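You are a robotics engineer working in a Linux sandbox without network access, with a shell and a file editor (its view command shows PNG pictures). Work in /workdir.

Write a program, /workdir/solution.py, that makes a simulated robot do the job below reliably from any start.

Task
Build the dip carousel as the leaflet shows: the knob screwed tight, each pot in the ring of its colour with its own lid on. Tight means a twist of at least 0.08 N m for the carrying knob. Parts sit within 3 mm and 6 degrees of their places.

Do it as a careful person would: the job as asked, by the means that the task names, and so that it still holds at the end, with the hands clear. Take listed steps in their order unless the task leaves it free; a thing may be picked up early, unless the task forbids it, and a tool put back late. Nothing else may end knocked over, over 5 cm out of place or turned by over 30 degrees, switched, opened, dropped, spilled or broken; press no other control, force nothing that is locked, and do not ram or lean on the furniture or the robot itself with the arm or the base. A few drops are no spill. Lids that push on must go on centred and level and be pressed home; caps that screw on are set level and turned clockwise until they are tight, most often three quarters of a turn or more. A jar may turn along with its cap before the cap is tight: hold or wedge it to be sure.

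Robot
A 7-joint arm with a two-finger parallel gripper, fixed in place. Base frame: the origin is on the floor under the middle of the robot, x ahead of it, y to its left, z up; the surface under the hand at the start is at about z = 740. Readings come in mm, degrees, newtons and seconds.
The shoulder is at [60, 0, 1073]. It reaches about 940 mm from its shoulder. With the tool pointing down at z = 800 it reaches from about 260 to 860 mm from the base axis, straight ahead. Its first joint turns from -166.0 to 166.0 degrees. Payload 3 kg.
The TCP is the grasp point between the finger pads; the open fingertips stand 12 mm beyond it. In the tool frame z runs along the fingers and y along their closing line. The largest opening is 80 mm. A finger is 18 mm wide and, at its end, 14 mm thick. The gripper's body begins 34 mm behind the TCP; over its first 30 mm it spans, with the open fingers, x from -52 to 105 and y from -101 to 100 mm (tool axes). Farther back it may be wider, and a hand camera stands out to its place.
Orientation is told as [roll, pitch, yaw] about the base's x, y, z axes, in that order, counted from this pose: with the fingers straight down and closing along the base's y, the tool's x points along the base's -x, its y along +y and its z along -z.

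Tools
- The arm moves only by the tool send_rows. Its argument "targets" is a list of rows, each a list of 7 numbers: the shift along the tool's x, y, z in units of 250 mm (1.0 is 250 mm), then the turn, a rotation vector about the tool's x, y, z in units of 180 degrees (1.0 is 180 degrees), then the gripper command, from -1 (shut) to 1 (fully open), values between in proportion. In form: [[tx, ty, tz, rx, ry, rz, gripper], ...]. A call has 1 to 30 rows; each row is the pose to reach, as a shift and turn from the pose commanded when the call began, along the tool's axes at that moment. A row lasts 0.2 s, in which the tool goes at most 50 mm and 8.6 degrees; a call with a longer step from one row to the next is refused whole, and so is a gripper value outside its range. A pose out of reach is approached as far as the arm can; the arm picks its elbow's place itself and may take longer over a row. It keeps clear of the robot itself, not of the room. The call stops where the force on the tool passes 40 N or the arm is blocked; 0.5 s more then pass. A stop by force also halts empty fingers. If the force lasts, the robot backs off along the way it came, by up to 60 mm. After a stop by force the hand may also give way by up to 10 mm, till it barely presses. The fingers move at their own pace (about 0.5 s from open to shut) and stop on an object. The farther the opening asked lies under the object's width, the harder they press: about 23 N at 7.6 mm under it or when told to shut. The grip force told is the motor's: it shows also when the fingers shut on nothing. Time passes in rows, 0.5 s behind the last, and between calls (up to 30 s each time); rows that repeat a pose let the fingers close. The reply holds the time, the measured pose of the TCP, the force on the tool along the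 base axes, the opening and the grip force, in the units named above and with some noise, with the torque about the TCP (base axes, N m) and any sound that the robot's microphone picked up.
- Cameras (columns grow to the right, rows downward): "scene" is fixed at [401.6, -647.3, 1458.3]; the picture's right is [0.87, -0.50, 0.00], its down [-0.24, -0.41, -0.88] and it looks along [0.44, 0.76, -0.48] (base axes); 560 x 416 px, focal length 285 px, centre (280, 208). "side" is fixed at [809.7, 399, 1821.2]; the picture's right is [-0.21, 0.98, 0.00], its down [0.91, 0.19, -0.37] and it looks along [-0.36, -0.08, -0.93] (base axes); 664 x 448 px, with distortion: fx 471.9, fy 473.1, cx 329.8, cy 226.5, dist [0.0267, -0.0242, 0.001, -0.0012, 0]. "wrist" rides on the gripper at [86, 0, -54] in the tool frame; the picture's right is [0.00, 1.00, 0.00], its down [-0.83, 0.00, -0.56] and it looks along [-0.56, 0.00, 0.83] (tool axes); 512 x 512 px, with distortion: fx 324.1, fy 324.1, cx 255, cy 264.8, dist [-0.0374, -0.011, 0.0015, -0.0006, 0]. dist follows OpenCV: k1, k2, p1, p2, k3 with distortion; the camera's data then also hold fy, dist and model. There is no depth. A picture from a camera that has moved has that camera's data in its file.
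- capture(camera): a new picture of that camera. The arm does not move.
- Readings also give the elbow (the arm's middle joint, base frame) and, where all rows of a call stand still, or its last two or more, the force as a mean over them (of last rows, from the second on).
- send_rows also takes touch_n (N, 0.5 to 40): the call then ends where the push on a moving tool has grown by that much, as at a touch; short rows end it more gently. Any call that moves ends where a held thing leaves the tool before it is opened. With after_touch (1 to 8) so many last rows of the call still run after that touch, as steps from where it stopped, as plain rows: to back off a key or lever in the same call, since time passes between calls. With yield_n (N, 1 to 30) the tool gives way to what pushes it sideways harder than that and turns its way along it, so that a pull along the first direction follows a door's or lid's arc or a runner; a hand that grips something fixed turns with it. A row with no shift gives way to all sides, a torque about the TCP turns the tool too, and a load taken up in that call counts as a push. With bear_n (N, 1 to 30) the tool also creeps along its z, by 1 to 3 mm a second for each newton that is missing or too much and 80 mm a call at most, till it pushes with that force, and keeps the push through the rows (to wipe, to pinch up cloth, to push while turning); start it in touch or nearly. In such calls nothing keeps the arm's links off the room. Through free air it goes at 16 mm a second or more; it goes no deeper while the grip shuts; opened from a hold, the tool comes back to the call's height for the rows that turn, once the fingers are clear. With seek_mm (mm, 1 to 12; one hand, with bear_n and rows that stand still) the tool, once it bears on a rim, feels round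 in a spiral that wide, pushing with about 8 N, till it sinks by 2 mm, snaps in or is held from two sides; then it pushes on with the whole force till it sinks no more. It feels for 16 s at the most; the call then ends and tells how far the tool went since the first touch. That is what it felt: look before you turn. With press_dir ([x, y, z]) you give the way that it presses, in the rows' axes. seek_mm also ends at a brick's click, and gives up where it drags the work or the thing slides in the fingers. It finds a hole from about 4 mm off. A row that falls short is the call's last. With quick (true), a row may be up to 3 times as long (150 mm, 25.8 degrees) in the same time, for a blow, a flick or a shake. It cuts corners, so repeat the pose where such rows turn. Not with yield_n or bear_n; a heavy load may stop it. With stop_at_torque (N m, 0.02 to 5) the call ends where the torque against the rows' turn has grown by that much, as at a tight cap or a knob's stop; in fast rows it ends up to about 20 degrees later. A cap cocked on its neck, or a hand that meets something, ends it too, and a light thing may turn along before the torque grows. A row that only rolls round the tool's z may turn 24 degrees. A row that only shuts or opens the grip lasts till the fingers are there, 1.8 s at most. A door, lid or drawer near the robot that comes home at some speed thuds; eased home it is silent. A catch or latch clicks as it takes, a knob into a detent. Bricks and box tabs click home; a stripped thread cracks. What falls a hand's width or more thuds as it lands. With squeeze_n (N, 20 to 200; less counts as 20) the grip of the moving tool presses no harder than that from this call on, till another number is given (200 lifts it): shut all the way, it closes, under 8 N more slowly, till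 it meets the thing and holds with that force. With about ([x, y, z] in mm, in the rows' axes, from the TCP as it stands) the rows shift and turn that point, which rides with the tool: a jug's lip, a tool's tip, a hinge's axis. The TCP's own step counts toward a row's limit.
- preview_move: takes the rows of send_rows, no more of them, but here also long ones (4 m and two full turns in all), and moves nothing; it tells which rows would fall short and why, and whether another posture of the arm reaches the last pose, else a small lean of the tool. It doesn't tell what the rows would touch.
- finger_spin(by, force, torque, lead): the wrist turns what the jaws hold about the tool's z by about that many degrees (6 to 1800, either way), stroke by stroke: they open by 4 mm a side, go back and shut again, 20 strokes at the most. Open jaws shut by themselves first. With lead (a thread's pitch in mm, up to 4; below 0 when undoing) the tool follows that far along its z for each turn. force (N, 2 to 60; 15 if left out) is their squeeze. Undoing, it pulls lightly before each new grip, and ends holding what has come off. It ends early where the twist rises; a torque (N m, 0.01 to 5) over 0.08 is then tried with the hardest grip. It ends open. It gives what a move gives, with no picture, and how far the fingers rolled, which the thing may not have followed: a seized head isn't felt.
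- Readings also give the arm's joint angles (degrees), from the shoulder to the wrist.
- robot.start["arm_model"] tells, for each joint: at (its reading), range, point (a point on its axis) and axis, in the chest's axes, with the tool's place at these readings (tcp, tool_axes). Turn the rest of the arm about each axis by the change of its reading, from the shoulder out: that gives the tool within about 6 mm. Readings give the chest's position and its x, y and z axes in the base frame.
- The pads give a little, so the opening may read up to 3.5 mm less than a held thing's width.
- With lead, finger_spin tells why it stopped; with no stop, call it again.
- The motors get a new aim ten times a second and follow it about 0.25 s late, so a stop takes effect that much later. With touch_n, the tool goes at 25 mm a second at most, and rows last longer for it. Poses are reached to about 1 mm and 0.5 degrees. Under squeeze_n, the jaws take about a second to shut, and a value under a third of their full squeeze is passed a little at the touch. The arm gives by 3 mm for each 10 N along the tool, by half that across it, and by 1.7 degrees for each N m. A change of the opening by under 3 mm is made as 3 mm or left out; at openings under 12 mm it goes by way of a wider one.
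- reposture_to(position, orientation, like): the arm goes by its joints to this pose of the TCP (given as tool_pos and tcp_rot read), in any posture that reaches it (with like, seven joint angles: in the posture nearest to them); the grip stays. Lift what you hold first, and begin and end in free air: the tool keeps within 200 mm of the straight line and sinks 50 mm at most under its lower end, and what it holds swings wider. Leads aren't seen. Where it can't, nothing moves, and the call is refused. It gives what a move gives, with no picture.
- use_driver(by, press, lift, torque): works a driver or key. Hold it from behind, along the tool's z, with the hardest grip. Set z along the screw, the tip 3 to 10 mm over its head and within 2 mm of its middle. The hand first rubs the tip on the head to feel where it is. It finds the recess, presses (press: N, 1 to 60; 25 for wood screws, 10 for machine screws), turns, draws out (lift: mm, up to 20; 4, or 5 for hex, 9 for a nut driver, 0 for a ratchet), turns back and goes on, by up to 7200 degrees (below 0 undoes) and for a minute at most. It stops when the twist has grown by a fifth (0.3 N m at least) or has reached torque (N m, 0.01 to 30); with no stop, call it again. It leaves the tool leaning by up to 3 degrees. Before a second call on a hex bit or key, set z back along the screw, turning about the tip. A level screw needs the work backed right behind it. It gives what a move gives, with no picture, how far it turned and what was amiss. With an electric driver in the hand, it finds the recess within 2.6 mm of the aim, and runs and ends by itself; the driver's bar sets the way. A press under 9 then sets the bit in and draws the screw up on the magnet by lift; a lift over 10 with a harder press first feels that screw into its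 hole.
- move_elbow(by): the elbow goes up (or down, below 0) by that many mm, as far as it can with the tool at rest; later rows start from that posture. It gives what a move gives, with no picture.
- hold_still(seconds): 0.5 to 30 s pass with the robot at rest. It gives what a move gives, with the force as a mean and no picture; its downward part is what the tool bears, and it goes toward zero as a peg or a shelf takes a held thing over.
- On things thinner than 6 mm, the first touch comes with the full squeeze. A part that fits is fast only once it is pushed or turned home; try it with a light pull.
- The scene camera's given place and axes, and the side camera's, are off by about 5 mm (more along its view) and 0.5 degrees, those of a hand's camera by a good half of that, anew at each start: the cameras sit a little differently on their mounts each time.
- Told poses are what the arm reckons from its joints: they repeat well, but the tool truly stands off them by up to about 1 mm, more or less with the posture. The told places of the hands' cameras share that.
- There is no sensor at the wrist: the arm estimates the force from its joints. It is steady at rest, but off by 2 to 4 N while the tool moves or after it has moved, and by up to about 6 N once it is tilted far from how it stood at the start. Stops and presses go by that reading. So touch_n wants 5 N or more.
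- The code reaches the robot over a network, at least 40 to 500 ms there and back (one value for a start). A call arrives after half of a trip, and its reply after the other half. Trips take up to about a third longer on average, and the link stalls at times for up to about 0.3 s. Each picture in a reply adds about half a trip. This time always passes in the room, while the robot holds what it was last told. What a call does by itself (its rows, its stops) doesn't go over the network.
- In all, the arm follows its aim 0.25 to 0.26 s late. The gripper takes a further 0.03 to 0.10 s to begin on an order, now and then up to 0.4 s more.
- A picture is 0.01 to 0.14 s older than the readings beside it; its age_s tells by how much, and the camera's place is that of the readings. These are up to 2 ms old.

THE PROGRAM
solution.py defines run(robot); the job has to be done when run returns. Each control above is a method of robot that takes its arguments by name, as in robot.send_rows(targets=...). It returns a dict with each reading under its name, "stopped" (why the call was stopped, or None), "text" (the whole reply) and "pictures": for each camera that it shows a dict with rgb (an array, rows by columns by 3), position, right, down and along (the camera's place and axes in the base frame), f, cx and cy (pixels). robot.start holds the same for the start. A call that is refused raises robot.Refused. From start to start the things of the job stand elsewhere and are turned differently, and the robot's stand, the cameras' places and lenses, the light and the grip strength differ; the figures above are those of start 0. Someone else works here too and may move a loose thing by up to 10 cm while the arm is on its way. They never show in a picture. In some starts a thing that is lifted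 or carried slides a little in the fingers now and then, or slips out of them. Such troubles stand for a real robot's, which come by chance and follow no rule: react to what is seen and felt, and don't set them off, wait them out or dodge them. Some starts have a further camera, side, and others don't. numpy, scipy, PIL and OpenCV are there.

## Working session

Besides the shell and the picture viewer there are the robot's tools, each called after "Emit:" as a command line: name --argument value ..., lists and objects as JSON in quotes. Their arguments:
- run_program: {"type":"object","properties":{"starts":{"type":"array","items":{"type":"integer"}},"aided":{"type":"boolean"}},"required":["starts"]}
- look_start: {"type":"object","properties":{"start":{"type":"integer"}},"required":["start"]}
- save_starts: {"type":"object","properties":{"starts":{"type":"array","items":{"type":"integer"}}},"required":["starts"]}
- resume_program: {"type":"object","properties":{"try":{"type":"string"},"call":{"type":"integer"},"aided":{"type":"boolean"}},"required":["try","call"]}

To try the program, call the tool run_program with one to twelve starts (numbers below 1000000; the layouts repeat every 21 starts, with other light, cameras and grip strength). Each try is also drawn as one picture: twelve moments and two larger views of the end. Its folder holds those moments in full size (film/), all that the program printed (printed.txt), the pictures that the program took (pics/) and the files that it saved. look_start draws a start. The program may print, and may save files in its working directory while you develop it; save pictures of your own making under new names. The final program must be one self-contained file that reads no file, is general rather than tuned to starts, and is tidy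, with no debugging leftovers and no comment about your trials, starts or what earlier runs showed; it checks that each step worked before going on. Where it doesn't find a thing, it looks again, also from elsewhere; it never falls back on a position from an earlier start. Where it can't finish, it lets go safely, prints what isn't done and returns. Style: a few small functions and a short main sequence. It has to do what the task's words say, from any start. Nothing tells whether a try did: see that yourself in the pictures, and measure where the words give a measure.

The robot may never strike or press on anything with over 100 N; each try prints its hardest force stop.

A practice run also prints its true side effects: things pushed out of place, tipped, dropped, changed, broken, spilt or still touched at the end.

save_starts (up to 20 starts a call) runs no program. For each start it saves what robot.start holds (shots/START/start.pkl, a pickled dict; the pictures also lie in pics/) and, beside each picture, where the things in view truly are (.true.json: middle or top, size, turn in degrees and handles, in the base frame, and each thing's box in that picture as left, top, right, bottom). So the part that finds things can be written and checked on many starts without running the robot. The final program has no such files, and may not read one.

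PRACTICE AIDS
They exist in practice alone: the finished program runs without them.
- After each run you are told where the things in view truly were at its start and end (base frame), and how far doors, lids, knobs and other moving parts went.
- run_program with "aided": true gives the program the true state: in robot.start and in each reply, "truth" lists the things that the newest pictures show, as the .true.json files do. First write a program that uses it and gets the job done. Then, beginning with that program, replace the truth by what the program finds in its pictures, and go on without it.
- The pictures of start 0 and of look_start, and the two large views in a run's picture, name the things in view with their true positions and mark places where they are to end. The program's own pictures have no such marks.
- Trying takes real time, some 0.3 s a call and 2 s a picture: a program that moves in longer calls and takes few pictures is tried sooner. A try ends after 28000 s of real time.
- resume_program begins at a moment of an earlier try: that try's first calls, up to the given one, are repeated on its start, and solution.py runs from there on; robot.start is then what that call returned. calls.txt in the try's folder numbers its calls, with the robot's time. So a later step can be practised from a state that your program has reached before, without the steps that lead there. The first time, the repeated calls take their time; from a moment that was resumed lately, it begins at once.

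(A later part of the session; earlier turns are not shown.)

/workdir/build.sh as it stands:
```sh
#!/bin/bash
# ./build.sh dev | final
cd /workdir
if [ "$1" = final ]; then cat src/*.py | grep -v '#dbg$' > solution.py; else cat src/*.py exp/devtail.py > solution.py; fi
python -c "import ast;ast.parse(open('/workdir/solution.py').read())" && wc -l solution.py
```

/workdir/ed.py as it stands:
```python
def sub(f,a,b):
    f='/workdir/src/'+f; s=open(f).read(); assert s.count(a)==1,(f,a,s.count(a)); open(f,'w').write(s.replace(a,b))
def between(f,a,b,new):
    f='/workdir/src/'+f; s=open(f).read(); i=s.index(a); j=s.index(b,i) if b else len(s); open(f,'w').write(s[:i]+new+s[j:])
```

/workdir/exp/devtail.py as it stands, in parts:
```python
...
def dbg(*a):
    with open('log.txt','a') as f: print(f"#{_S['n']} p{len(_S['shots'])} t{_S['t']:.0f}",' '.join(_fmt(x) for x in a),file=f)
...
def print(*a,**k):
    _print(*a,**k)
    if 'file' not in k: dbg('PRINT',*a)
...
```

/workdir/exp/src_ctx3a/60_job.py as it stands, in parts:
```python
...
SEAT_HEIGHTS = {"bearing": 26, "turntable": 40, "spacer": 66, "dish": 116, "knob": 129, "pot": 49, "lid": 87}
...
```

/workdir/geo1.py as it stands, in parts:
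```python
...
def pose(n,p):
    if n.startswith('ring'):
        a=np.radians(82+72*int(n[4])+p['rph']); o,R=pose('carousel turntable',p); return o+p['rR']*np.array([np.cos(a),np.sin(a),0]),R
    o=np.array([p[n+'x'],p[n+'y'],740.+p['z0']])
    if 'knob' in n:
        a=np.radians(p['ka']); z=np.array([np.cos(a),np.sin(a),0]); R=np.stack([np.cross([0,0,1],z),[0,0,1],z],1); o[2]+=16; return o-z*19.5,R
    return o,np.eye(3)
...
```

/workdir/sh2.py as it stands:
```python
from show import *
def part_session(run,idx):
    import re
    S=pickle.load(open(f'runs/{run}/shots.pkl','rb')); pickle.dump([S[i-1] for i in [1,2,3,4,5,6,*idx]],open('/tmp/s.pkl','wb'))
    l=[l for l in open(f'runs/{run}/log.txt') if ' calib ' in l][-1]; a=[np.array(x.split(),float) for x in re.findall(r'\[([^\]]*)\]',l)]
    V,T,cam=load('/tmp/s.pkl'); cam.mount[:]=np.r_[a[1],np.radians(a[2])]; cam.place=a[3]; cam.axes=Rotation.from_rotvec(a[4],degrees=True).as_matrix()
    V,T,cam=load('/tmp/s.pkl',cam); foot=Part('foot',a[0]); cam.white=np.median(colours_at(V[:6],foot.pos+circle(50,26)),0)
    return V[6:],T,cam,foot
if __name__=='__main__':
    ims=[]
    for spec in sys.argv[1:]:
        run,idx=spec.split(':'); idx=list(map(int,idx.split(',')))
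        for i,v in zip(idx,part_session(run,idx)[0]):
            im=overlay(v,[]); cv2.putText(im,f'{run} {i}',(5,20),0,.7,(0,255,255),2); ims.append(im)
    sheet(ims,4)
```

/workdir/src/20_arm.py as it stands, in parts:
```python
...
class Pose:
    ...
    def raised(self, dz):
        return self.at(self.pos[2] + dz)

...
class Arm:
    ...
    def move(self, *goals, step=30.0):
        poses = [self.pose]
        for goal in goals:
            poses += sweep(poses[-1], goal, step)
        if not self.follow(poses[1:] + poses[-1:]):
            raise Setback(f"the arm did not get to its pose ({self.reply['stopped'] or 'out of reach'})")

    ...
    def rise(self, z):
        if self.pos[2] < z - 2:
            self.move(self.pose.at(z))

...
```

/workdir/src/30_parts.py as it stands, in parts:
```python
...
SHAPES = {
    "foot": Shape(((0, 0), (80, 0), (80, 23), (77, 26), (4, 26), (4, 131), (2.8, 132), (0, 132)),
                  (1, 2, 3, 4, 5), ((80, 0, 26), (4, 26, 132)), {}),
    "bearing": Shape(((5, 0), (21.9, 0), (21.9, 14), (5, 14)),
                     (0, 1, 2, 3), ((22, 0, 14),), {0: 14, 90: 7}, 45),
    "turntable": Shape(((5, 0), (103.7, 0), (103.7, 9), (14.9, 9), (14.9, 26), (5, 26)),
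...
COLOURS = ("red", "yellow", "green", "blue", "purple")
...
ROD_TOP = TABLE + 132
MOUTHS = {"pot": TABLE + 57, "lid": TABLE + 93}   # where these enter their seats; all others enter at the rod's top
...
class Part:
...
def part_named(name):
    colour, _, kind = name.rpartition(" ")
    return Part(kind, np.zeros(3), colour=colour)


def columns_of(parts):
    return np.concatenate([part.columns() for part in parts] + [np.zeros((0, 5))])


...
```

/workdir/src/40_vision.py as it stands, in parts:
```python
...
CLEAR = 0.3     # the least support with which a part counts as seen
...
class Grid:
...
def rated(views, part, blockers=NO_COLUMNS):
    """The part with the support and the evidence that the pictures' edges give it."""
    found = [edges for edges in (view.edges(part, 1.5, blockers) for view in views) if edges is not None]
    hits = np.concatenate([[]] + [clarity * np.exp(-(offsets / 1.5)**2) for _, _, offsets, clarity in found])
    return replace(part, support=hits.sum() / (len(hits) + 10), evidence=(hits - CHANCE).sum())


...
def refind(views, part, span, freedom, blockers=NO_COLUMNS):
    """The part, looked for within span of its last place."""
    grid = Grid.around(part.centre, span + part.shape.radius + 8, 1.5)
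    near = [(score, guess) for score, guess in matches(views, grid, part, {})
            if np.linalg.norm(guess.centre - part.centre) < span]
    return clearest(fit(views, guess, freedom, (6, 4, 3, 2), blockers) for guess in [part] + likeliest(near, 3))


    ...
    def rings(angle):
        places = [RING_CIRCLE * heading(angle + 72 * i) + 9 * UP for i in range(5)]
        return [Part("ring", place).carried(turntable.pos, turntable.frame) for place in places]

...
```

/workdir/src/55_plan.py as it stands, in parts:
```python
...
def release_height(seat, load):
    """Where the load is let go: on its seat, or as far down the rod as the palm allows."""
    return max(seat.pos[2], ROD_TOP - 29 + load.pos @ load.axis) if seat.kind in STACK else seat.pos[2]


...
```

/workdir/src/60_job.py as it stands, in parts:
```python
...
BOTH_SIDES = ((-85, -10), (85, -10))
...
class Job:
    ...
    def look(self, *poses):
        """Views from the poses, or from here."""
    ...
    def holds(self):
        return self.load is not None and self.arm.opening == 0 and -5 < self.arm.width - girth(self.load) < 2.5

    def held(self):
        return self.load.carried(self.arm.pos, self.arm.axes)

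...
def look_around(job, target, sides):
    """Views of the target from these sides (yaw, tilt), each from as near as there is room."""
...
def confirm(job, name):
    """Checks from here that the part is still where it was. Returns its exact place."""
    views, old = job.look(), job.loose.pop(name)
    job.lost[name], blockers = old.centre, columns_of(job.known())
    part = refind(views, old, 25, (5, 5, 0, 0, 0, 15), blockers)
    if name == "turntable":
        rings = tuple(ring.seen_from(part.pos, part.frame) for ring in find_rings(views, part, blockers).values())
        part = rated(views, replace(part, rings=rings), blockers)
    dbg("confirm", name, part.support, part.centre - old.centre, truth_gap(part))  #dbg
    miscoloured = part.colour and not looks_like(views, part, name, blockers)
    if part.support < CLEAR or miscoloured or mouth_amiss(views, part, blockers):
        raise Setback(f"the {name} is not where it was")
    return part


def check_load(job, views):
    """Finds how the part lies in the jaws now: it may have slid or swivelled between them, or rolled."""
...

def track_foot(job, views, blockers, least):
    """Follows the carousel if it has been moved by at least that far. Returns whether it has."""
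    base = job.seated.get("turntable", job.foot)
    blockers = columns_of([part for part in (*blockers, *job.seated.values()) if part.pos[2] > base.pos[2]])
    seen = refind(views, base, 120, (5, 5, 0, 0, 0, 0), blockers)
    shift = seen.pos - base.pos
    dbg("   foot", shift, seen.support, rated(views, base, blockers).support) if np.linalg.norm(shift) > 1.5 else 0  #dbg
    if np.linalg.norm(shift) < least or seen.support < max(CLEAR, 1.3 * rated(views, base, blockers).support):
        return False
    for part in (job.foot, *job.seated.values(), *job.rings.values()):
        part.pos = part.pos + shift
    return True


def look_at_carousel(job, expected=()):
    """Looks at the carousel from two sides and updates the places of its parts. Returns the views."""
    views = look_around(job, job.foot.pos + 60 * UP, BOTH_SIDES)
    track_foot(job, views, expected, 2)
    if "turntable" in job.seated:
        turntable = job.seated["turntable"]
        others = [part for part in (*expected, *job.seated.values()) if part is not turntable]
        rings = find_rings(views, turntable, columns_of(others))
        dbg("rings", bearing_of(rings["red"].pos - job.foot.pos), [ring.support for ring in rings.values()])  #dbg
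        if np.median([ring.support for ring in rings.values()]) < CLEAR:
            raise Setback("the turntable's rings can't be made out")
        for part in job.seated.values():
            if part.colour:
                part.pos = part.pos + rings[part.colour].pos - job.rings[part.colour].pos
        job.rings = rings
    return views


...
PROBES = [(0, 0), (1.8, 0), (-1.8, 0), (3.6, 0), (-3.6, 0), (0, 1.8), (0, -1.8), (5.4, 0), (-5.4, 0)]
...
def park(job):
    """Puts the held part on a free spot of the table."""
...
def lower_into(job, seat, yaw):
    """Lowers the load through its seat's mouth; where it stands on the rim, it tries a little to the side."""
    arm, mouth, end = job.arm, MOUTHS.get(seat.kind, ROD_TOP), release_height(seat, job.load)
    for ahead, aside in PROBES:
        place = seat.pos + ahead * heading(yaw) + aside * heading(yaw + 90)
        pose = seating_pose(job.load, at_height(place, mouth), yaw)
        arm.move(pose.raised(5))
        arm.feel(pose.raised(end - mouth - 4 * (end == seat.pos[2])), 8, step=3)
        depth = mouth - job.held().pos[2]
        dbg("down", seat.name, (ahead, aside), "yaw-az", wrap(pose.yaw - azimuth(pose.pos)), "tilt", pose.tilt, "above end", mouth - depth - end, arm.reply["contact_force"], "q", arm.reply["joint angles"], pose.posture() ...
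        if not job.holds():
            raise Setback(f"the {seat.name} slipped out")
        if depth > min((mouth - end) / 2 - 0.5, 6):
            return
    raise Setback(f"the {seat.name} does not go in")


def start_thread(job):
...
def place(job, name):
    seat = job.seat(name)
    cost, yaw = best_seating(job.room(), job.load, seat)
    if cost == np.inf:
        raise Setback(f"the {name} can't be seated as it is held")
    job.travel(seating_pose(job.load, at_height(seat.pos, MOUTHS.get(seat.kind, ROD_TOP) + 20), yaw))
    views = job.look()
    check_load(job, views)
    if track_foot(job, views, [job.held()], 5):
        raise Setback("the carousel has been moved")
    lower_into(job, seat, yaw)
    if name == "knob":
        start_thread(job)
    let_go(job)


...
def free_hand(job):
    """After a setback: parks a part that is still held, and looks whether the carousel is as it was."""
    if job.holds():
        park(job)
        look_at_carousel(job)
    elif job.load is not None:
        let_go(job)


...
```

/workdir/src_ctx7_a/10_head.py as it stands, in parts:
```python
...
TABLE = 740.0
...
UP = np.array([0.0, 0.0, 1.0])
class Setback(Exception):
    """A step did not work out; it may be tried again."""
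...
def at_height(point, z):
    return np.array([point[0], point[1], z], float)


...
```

View /workdir/v/m.png

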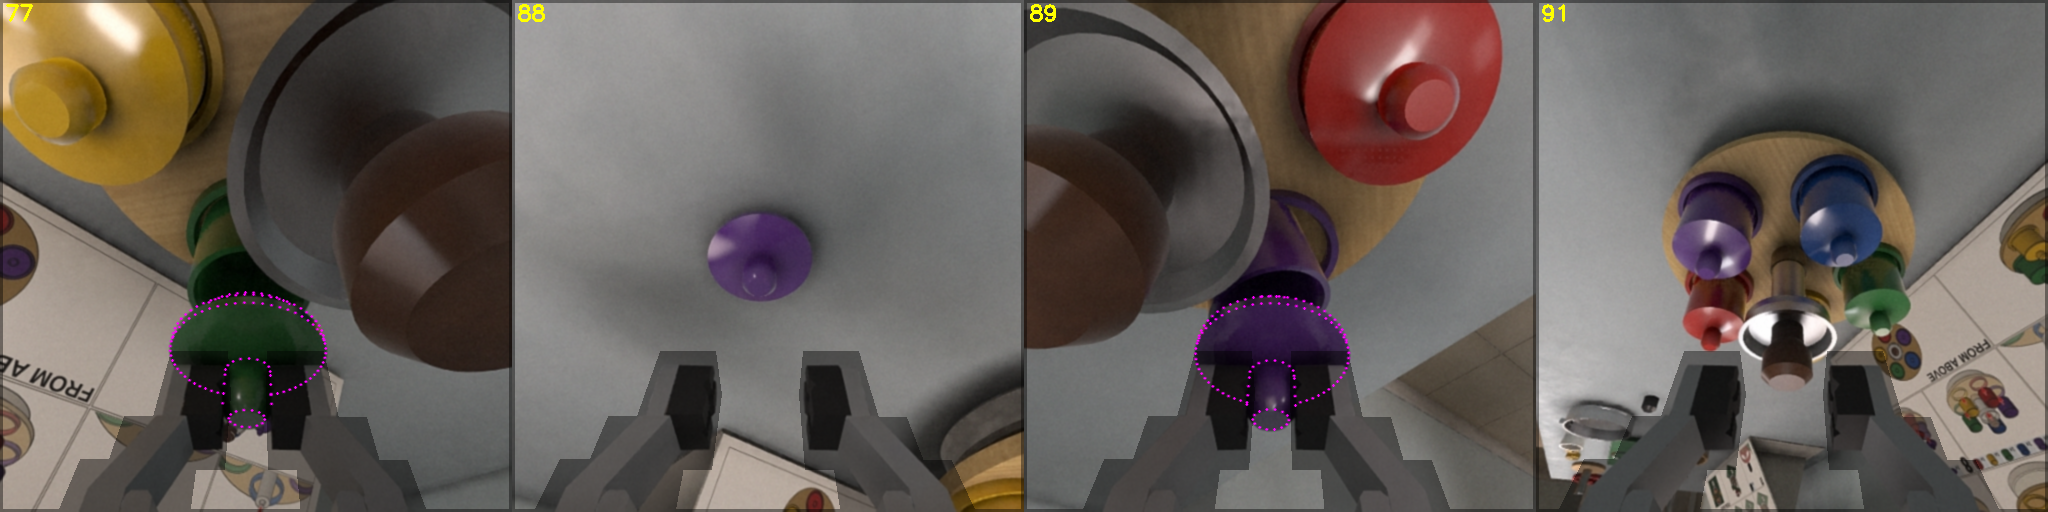

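```bash
cd /workdir && python - <<'E'
from ed import *
between('60_job.py','def track_foot(','    if "turntable" in job.seated:','''def carousel_shift(job, views, blockers):
    """How far the pictures show the carousel to have been moved."""
    base = job.seated.get("turntable", job.foot)
    blockers = columns_of([part for part in (*blockers, *job.seated.values()) if part.pos[2] > base.pos[2]])
    seen = refind(views, base, 120, (5, 5, 0, 0, 0, 0), blockers)
    dbg("   foot", seen.pos - base.pos, seen.support, seen.merit, rated(views, base, blockers).support) if np.linalg.norm(seen.pos - base.pos) > 1.5 else 0  #dbg
    clearer = seen.merit > 5 and seen.support > max(CLEAR, 1.3 * rated(views, base, blockers).support)
    return (seen.pos - base.pos) * clearer


def look_at_carousel(job, expected=()):
    """Looks at the carousel from two sides and updates the places of its parts. Returns the views."""
    views = look_around(job, job.foot.pos + 60 * UP, BOTH_SIDES)
    shift = carousel_shift(job, views, expected)
    if np.linalg.norm(shift) > 2:
        for part in (job.foot, *job.seated.values(), *job.rings.values()):
            part.pos = part.pos + shift
''')
sub('60_job.py','''    if track_foot(job, views, [job.held()], 5):
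        raise Setback("the carousel has been moved")
''','''    if np.linalg.norm(carousel_shift(job, views, [job.held()])) > 5:
        raise Setback("the carousel seems to have been moved")
''')
sub('60_job.py','''    if job.holds():
        park(job)
        look_at_carousel(job)
''','''    if job.holds():
        if np.linalg.norm((job.arm.pos - job.foot.pos)[:2]) < SHAPES["turntable"].radius:
            job.arm.rise(ROD_TOP + 90)
        park(job)
        look_at_carousel(job)
''')
sub('60_job.py','''        if depth > min((mouth - end) / 2 - 0.5, 6):
            return
''','''        if depth > min((mouth - end) / 2 - 0.5, 6):
            return
        arm.move(pose.raised(10))
        check_load(job, job.look())
''')
E
./build.sh dev; cat > t58.py <<'E'
from sh2 import *
V,T,cam,foot=part_session('031_start224',[76,77,78,79])
tt=Part('turntable',at_height(foot.pos,TABLE+40))
def seat(n,z): return replace(part_named(n),pos=at_height(T[n]['centre'],TABLE+z))
above=[seat(n,SEAT_HEIGHTS[n]) for n in ('spacer','dish')]+[seat('knob',122)]+[seat(c+' pot',49.5) for c in COLOURS]+[seat(c+' lid',87.5) for c in COLOURS[:2]]
B=columns_of(above+[held(V[1])])
s=refind(V[1:2],tt,120,(5,5,0,0,0,0),B); print(s.pos-tt.pos,s.support,s.evidence,s.merit)
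B=columns_of(above); s=refind(V[2:],tt,120,(5,5,0,0,0,0),B); print(s.pos-tt.pos,s.support,s.evidence,s.merit)
E
python t58.py; grep -h "   foot" runs/0{21,22,26,29,30,31}_*/log.txt | awk '$(NF-1)>0.24' | cut -c1-100 | head -40
```

```text
1767 solution.py
[ 25.33298861 -62.470533     0.        ] 0.2854223315092222 3.835558287730556 1.0947539891235754
[0.26620808 0.01522833 0.        ] 0.5734506531503814 87.02815675609149 49.90635333425444
#334 p92 t993    foot [1.53 -0.63 0.00] 0.42 0.01
#88 p31 t202    foot [0.80 -2.07 0.00] 0.51 0.47
#133 p41 t314    foot [-1.45 3.59 0.00] 0.40 0.11
#175 p47 t569    foot [0.72 -1.86 0.00] 0.51 0.03
#143 p42 t358    foot [-3.13 2.21 0.00] 0.38 0.14
#238 p60 t757    foot [0.59 1.67 0.00] 0.42 0.05
#376 p104 t1100    foot [0.05 1.71 0.00] 0.47 0.03
#86 p31 t210    foot [0.89 -1.60 0.00] 0.57 0.59
#253 p61 t780    foot [0.19 1.92 0.00] 0.40 0.01
#323 p77 t956    foot [1.23 1.33 0.00] 0.46 0.11
#342 p81 t1002    foot [0.11 2.08 0.00] 0.48 0.01
#360 p85 t1046    foot [-1.25 1.17 0.00] 0.45 0.05
#76 p29 t171    foot [-74.85 -88.40 0.00] 0.27 0.00
#85 p31 t214    foot [0.96 -1.81 0.00] 0.51 0.48
#219 p56 t702    foot [1.51 0.45 0.00] 0.38 0.04
#309 p76 t923    foot [1.41 0.86 0.00] 0.43 0.01
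#327 p80 t966    foot [0.45 1.72 0.00] 0.41 0.05
#221 p56 t684    foot [1.43 -0.73 0.00] 0.46 0.03
#315 p76 t924    foot [1.76 -0.29 0.00] 0.47 0.05
#332 p80 t966    foot [1.55 0.87 0.00] 0.46 0.03
#228 p71 t726    foot [-0.55 -1.90 0.00] 0.52 0.06
#263 p79 t824    foot [1.72 1.06 0.00] 0.44 0.07
#281 p83 t874    foot [1.09 1.96 0.00] 0.40 0.04
#351 p99 t1059    foot [2.18 0.79 0.00] 0.43 0.04
#387 p107 t1148    foot [-0.59 1.42 0.00] 0.42 0.27
#210 p55 t693    foot [1.54 0.92 0.00] 0.42 0.04
#228 p59 t745    foot [0.98 1.29 0.00] 0.45 0.08
#359 p99 t1067    foot [1.14 1.11 0.00] 0.49 0.05
#86 p31 t209    foot [0.81 -1.35 0.00] 0.50 0.47
#132 p41 t321    foot [-2.36 1.54 0.00] 0.38 0.13
#261 p79 t803    foot [1.30 0.79 0.00] 0.49 0.01
#86 p31 t221    foot [0.45 -1.51 0.00] 0.48 0.46
#275 p68 t888    foot [-0.24 -1.77 0.00] 0.40 0.08
#329 p80 t1030    foot [-0.23 2.36 0.00] 0.36 0.02
#347 p84 t1075    foot [-1.48 0.50 0.00] 0.38 0.04
#180 p47 t583    foot [1.30 -0.91 0.00] 0.47 0.09
#87 p31 t229    foot [0.68 -1.80 0.00] 0.57 0.57
#207 p52 t711    foot [0.98 1.27 0.00] 0.49 0.03
#74 p30 t164    foot [1.44 -2.95 0.00] 0.64 0.62
#223 p71 t675    foot [-0.03 -2.07 0.00] 0.49 0.05
```

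```bash
cd /workdir && python - <<'E'
from ed import *
sub('60_job.py','''    arm, mouth, end = job.arm, MOUTHS.get(seat.kind, ROD_TOP), release_height(seat, job.load)
    for ahead, aside in PROBES:
''','''    arm, mouth = job.arm, MOUTHS.get(seat.kind, ROD_TOP)
    for ahead, aside in PROBES:
        end = release_height(seat, job.load)
''')
E
cat mkdrop.sh; ls exp; cat exp/drop*.py
```

```text
#!/bin/bash
# mkdrop.sh seed lo hi [names...]
cd /workdir; ./build.sh dev >/dev/null
s=$1; lo=$2; hi=$3; shift 3
echo "SEED=$s; DROPS={n:($lo,$hi) for n in ORDER if any(k in n for k in '''${*:-a e i o}'''.split())}" >> solution.py
cat exp/drops.py >> solution.py
devtail.py
drops.py
e1.py
e2.py
e3.py
e4.py
e5.py
e6.py
e7.py
lib.py
lib2.py
src_ctx3a

# ---- dev only: drop tests. DROPS: name -> list of (share of the carry, extra height)
import random
_rng=random.Random(SEED)
_left={n:1 for n in DROPS}
_travel=Job.travel
def _dropping(self,goal):
    if self.load is not None and _left.get(self.load.name):
        _left[self.load.name]-=1
        way=self.room().route(self.arm.pose,goal,self.arm.opening,self.load)
        poses=[self.arm.pose]
        for g in way: poses+=sweep(poses[-1],g)
        lo,hi=DROPS[self.load.name]
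        k=max(2,int(len(poses)*_rng.uniform(lo,hi))); poses=poses[1:k+2]; a=self.arm
        if len(poses)>12: a.follow(poses[:-10]); poses=poses[-10:]
        rows=[[*(a.aim_axes.T@(p.pos-a.pose.pos)/250),*(Rotation.from_matrix(a.aim_axes.T@p.axes).as_rotvec()/np.pi),-1 if i<len(poses)-2 else min(1,(a.width+7)/40-1)] for i,p in enumerate(poses)]
        a.note(self.robot.send_rows(targets=np.array(rows).tolist())); a.opening=min(80,a.width)
        dbg('DROP',self.load.name,self.held().centre-self.foot.pos)
        raise Setback('test drop '+self.load.name)
    _travel(self,goal)
Job.travel=_dropping
```

```bash
cd /workdir && ./mkdrop.sh 11 0.1 0.8 knob purple && tail -25 solution.py | head -3
```

```text
    dbg('cpu',_time.process_time())
def dbg_found(job,name,found):
    for p in sorted(found,key=lambda p:-p.evidence)[:4]: dbg('   found',name,p.centre,'lean',p.lean,'sup',p.support,'ev',p.evidence,stranger(job,p),truth_of(name))
```

Emit:
run_program --starts '[232,242,245,250]' --aided true

```text
start 232: the program ran to its end; ended at 1618 s after 561 calls; force stops 0; side effects: none; picture: runs/032_start232/film.png
truly, at the start (base frame, mm): bearing ring middle [411.0, 555.0, 747.0], turned 94.0 degrees; carousel turntable middle [602.0, 700.0, 753.0], turned -170.0 degrees; spacer tube middle [450.0, 323.0, 765.0], turned -60.0 degrees; garnish dish middle [415.0, 705.0, 747.0], turned -97.0 degrees; red dip pot middle [661.0, -46.0, 762.0], turned -156.0 degrees; red pot lid middle [490.0, 260.0, 755.0], turned 82.0 degrees; yellow dip pot middle [707.0, 68.0, 762.0], turned -126.0 degrees; yellow pot lid middle [447.0, 442.0, 755.0], turned -171.0 degrees; green dip pot middle [690.0, 261.0, 762.0], turned -71.0 degrees; green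 pot lid middle [393.0, 230.0, 755.0], turned 56.0 degrees; blue dip pot middle [569.0, 136.0, 762.0], turned -178.0 degrees; blue pot lid middle [457.0, 109.0, 755.0], turned 74.0 degrees; purple dip pot middle [698.0, 153.0, 762.0], turned 21.0 degrees; purple pot lid middle [470.0, 15.0, 755.0], turned 35.0 degrees; carrying knob middle [628.0, 196.0, 756.0], turned 175.0 degrees; wheel knob middle [535.0, -70.0, 751.0], turned -90.0 degrees
truly, at the end (base frame, mm): bearing ring middle [600.0, 390.0, 773.0], turned 75.0 degrees; carousel turntable middle [600.0, 390.0, 793.0], turned 65.0 degrees; spacer tube middle [600.0, 390.0, 831.0], turned -62.0 degrees; garnish dish middle [600.0, 390.0, 863.0], turned -128.0 degrees; red dip pot middle [663.0, 360.0, 812.0], turned 174.0 degrees; red pot lid middle [663.0, 359.0, 842.0], turned 12.0 degrees; yellow dip pot middle [648.0, 441.0, 812.0], turned -96.0 degrees; yellow pot lid middle [648.0, 440.0, 842.0], turned -100.0 degrees; green dip pot middle [567.0, 451.0, 812.0], turned -60.0 degrees; green pot lid middle [567.0, 451.0, 842.0], turned 66.0 degrees; blue dip pot middle [532.0, 378.0, 812.0], turned -17.0 degrees; blue pot lid middle [533.0, 378.0, 842.0], turned 174.0 degrees; purple dip pot middle [591.0, 320.0, 812.0], turned 4.0 degrees; purple pot lid middle [592.0, 320.0, 842.0], turned 137.0 degrees; carrying knob middle [600.0, 390.0, 881.0], turned -14.0 degrees; marble carousel foot middle [600.0, 390.0, 806.0], turned -90.0 degrees
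test drop knob
test drop purple pot
test drop purple lid
The carousel is built.

start 242: the program ran to its end; ended at 1537 s after 548 calls; force stops 0; side effects: none; picture: runs/032_start242/film.png
truly, at the start (base frame, mm): bearing ring middle [467.0, 420.0, 747.0], turned -175.0 degrees; carousel turntable middle [654.0, 538.0, 753.0], turned -51.0 degrees; spacer tube middle [433.0, 527.0, 765.0], turned 150.0 degrees; garnish dish middle [461.0, 626.0, 747.0], turned -94.0 degrees; red dip pot middle [811.0, -75.0, 762.0], turned 46.0 degrees; red pot lid middle [710.0, -43.0, 755.0], turned -164.0 degrees; yellow dip pot middle [765.0, 58.0, 762.0], turned 171.0 degrees; yellow pot lid middle [484.0, 299.0, 755.0], turned -72.0 degrees; green dip pot middle [732.0, 134.0, 762.0], turned 172.0 degrees; green pot lid middle [445.0, 200.0, 755.0], turned -66.0 degrees; blue dip pot middle [575.0, 132.0, 762.0], turned -115.0 degrees; blue pot lid middle [460.0, 18.0, 755.0], turned -50.0 degrees; purple dip pot middle [649.0, 128.0, 762.0], turned 87.0 degrees; purple pot lid middle [587.0, 19.0, 755.0], turned -26.0 degrees; carrying knob middle [460.0, 365.0, 759.0], turned -90.0 degrees; wheel knob middle [585.0, -170.0, 751.0], turned -90.0 degrees
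truly, at the end (base frame, mm): bearing ring middle [650.0, 290.0, 773.0], turned 164.0 degrees; carousel turntable middle [650.0, 290.0, 793.0], turned -39.0 degrees; spacer tube middle [650.0, 290.0, 831.0], turned 118.0 degrees; garnish dish middle [650.0, 290.0, 863.0], turned -125.0 degrees; red dip pot middle [607.0, 236.0, 812.0], turned -156.0 degrees; red pot lid middle [608.0, 237.0, 842.0], turned -4.0 degrees; yellow dip pot middle [688.0, 232.0, 812.0], turned 80.0 degrees; yellow pot lid middle [687.0, 231.0, 842.0], turned -132.0 degrees; green dip pot middle [718.0, 308.0, 812.0], turned 160.0 degrees; green pot lid middle [717.0, 307.0, 842.0], turned -87.0 degrees; blue dip pot middle [655.0, 360.0, 812.0], turned -36.0 degrees; blue pot lid middle [654.0, 359.0, 842.0], turned -40.0 degrees; purple dip pot middle [585.0, 315.0, 812.0], turned 51.0 degrees; purple pot lid middle [585.0, 314.0, 842.0], turned 145.0 degrees; carrying knob middle [650.0, 290.0, 881.0], turned 28.0 degrees; marble carousel foot middle [650.0, 290.0, 806.0], turned -90.0 degrees
test drop knob
test drop purple pot
test drop purple lid
The carousel is built.

start 245: the program ran to its end; ended at 2362 s after 812 calls; force stops 0; side effects: none; picture: runs/032_start245/film.png
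truly, at the start (base frame, mm): bearing ring middle [533.0, 385.0, 747.0], turned 123.0 degrees; carousel turntable middle [740.0, 475.0, 753.0], turned -50.0 degrees; spacer tube middle [544.0, 451.0, 765.0], turned -70.0 degrees; garnish dish middle [516.0, 641.0, 747.0], turned 81.0 degrees; red dip pot middle [834.0, -117.0, 762.0], turned 179.0 degrees; red pot lid middle [621.0, 150.0, 755.0], turned -93.0 degrees; yellow dip pot middle [797.0, 94.0, 762.0], turned -70.0 degrees; yellow pot lid middle [543.0, 297.0, 755.0], turned 114.0 degrees; green dip pot middle [921.0, -51.0, 762.0], turned -50.0 degrees; green pot lid middle [533.0, 186.0, 755.0], turned -175.0 degrees; blue dip pot middle [563.0, -71.0, 762.0], turned -140.0 degrees; blue pot lid middle [575.0, 28.0, 755.0], turned -66.0 degrees; purple dip pot middle [653.0, -7.0, 762.0], turned 100.0 degrees; purple pot lid middle [763.0, -42.0, 755.0], turned 165.0 degrees; carrying knob middle [513.0, 513.0, 756.0], turned 157.0 degrees
truly, at the end (base frame, mm): bearing ring middle [749.0, 240.0, 773.0], turned 63.0 degrees; carousel turntable middle [750.0, 241.0, 793.0], turned -40.0 degrees; spacer tube middle [750.0, 240.0, 831.0], turned -81.0 degrees; garnish dish middle [750.0, 240.0, 863.0], turned 41.0 degrees; red dip pot middle [705.0, 186.0, 812.0], turned -161.0 degrees; red pot lid middle [621.0, 150.0, 755.0], turned -93.0 degrees; yellow dip pot middle [787.0, 181.0, 812.0], turned -10.0 degrees; yellow pot lid middle [543.0, 297.0, 755.0], turned 114.0 degrees; green dip pot middle [976.0, -82.0, 762.0], turned -59.0 degrees; green pot lid middle [533.0, 186.0, 755.0], turned -175.0 degrees; blue dip pot middle [563.0, -71.0, 762.0], turned -140.0 degrees; blue pot lid middle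 [575.0, 28.0, 755.0], turned -66.0 degrees; purple dip pot middle [653.0, -7.0, 762.0], turned 100.0 degrees; purple pot lid middle [763.0, -42.0, 755.0], turned 165.0 degrees; carrying knob middle [750.0, 240.0, 881.0], turned -5.0 degrees; wheel knob middle [685.0, -220.0, 751.0], turned -90.0 degrees
test drop knob
the green pot is not where it was
the green pot can't be reached
the green pot can't be reached
the green pot can't be reached
the green pot can't be reached
the green pot can't be reached
the green pot can't be reached
the green pot can't be reached
the green pot can't be reached
the green pot can't be reached
Not done: green pot, blue pot, purple pot, red lid, yellow lid, green lid, blue lid, purple lid.

start 250: the program ran to its end; ended at 1736 s after 785 calls; force stops 16, the hardest at 63 N; side effects: none; picture: runs/032_start250/film.png
truly, at the start (base frame, mm): bearing ring middle [352.0, 372.0, 747.0], turned 78.0 degrees; carousel turntable middle [541.0, 438.0, 753.0], turned -54.0 degrees; spacer tube middle [357.0, 487.0, 765.0], turned -134.0 degrees; garnish dish middle [431.0, 669.0, 747.0], turned 123.0 degrees; red dip pot middle [560.0, -219.0, 762.0], turned -96.0 degrees; red pot lid middle [431.0, -141.0, 755.0], turned -8.0 degrees; yellow dip pot middle [516.0, -62.0, 762.0], turned 104.0 degrees; yellow pot lid middle [446.0, 41.0, 755.0], turned 102.0 degrees; green dip pot middle [317.0, 119.0, 762.0], turned 8.0 degrees; green pot lid middle [531.0, -139.0, 755.0], turned 3.0 degrees; blue dip pot middle [610.0, -72.0, 762.0], turned -14.0 degrees; blue pot lid middle [391.0, -49.0, 755.0], turned -113.0 degrees; purple dip pot middle [779.0, -74.0, 762.0], turned 9.0 degrees; purple pot lid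 middle [625.0, 49.0, 755.0], turned -61.0 degrees; carrying knob middle [327.0, 227.0, 756.0], turned -33.0 degrees; marble carousel foot middle [550.0, 190.0, 806.0], turned -90.0 degrees
truly, at the end (base frame, mm): bearing ring middle [550.0, 190.0, 773.0], turned 48.0 degrees; carousel turntable middle [550.0, 190.0, 793.0], turned -74.0 degrees; spacer tube middle [550.0, 190.0, 831.0], turned -164.0 degrees; garnish dish middle [394.0, 725.0, 747.0], turned 125.0 degrees; red dip pot middle [560.0, -219.0, 762.0], turned -96.0 degrees; red pot lid middle [431.0, -141.0, 755.0], turned -8.0 degrees; yellow dip pot middle [516.0, -62.0, 762.0], turned 104.0 degrees; yellow pot lid middle [446.0, 41.0, 755.0], turned 102.0 degrees; green dip pot middle [317.0, 119.0, 762.0], turned 8.0 degrees; green pot lid middle [531.0, -139.0, 755.0], turned 3.0 degrees; blue dip pot middle [610.0, -72.0, 762.0], turned -14.0 degrees; blue pot lid middle [391.0, -49.0, 755.0], turned -113.0 degrees; purple dip pot middle [779.0, -74.0, 762.0], turned 9.0 degrees; purple pot lid middle [625.0, 49.0, 755.0], turned -61.0 degrees; carrying knob middle [327.0, 227.0, 756.0], turned -33.0 degrees
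 readings are from after the stop); the commanded pose is now the measured one)
the arm did not get to its pose (stopped in row 20: the force on the tool passed its limit at 40 N (the readings are from after the stop); the commanded pose is now the measured one)
the arm did not get to its pose (stopped in row 24: the force on the tool passed its limit at 51 N (the readings are from after the stop); the commanded pose is now the measured one)
the arm did not get to its pose (out of reach)
the arm did not get to its pose (stopped in row 20: the force on the tool passed its limit at 45 N (the readings are from after the stop); the commanded pose is now the measured one)
the arm did not get to its pose (stopped in row 20: the force on the tool passed its limit at 51 N (the readings are from after the stop); the commanded pose is now the measured one)
the arm did not get to its pose (stopped in row 24: the force on the tool passed its limit at 58 N (the readings are from after the stop); the commanded pose is now the measured one)
the arm did not get to its pose (stopped in row 20: the force on the tool passed its limit at 46 N (the readings are from after the stop); the commanded pose is now the measured one)
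the arm did not get to its pose (stopped in row 20: the force on the tool passed its limit at 52 N (the readings are from after the stop); the commanded pose is now the measured one)
the arm did not get to its pose (stopped in row 24: the force on the tool passed its limit at 40 N (the readings are from after the stop); the commanded pose is now the measured one)
the arm did not get to its pose (stopped in row 20: the force on the tool passed its limit at 40 N (the readings are from after the stop); the commanded pose is now the measured one)
the arm did not get to its pose (stopped in row 20: the force on the tool passed its limit at 63 N (the readings are from after the stop); the commanded pose is now the measured one)
the arm did not get to its pose (out of reach)
the arm did not get to its pose (stopped in row 24: the force on the tool passed its limit at 54 N (the readings are from after the stop); the commanded pose is now the measured one)
the arm did not get to its pose (stopped in row 20: the force on the tool passed its limit at 44 N (the readings are from after the stop); the commanded pose is now the measured one)
Not done: dish, knob, red pot, yellow pot, green pot, blue pot, purple pot, red lid, yellow lid, green lid, blue lid, purple lid.
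```

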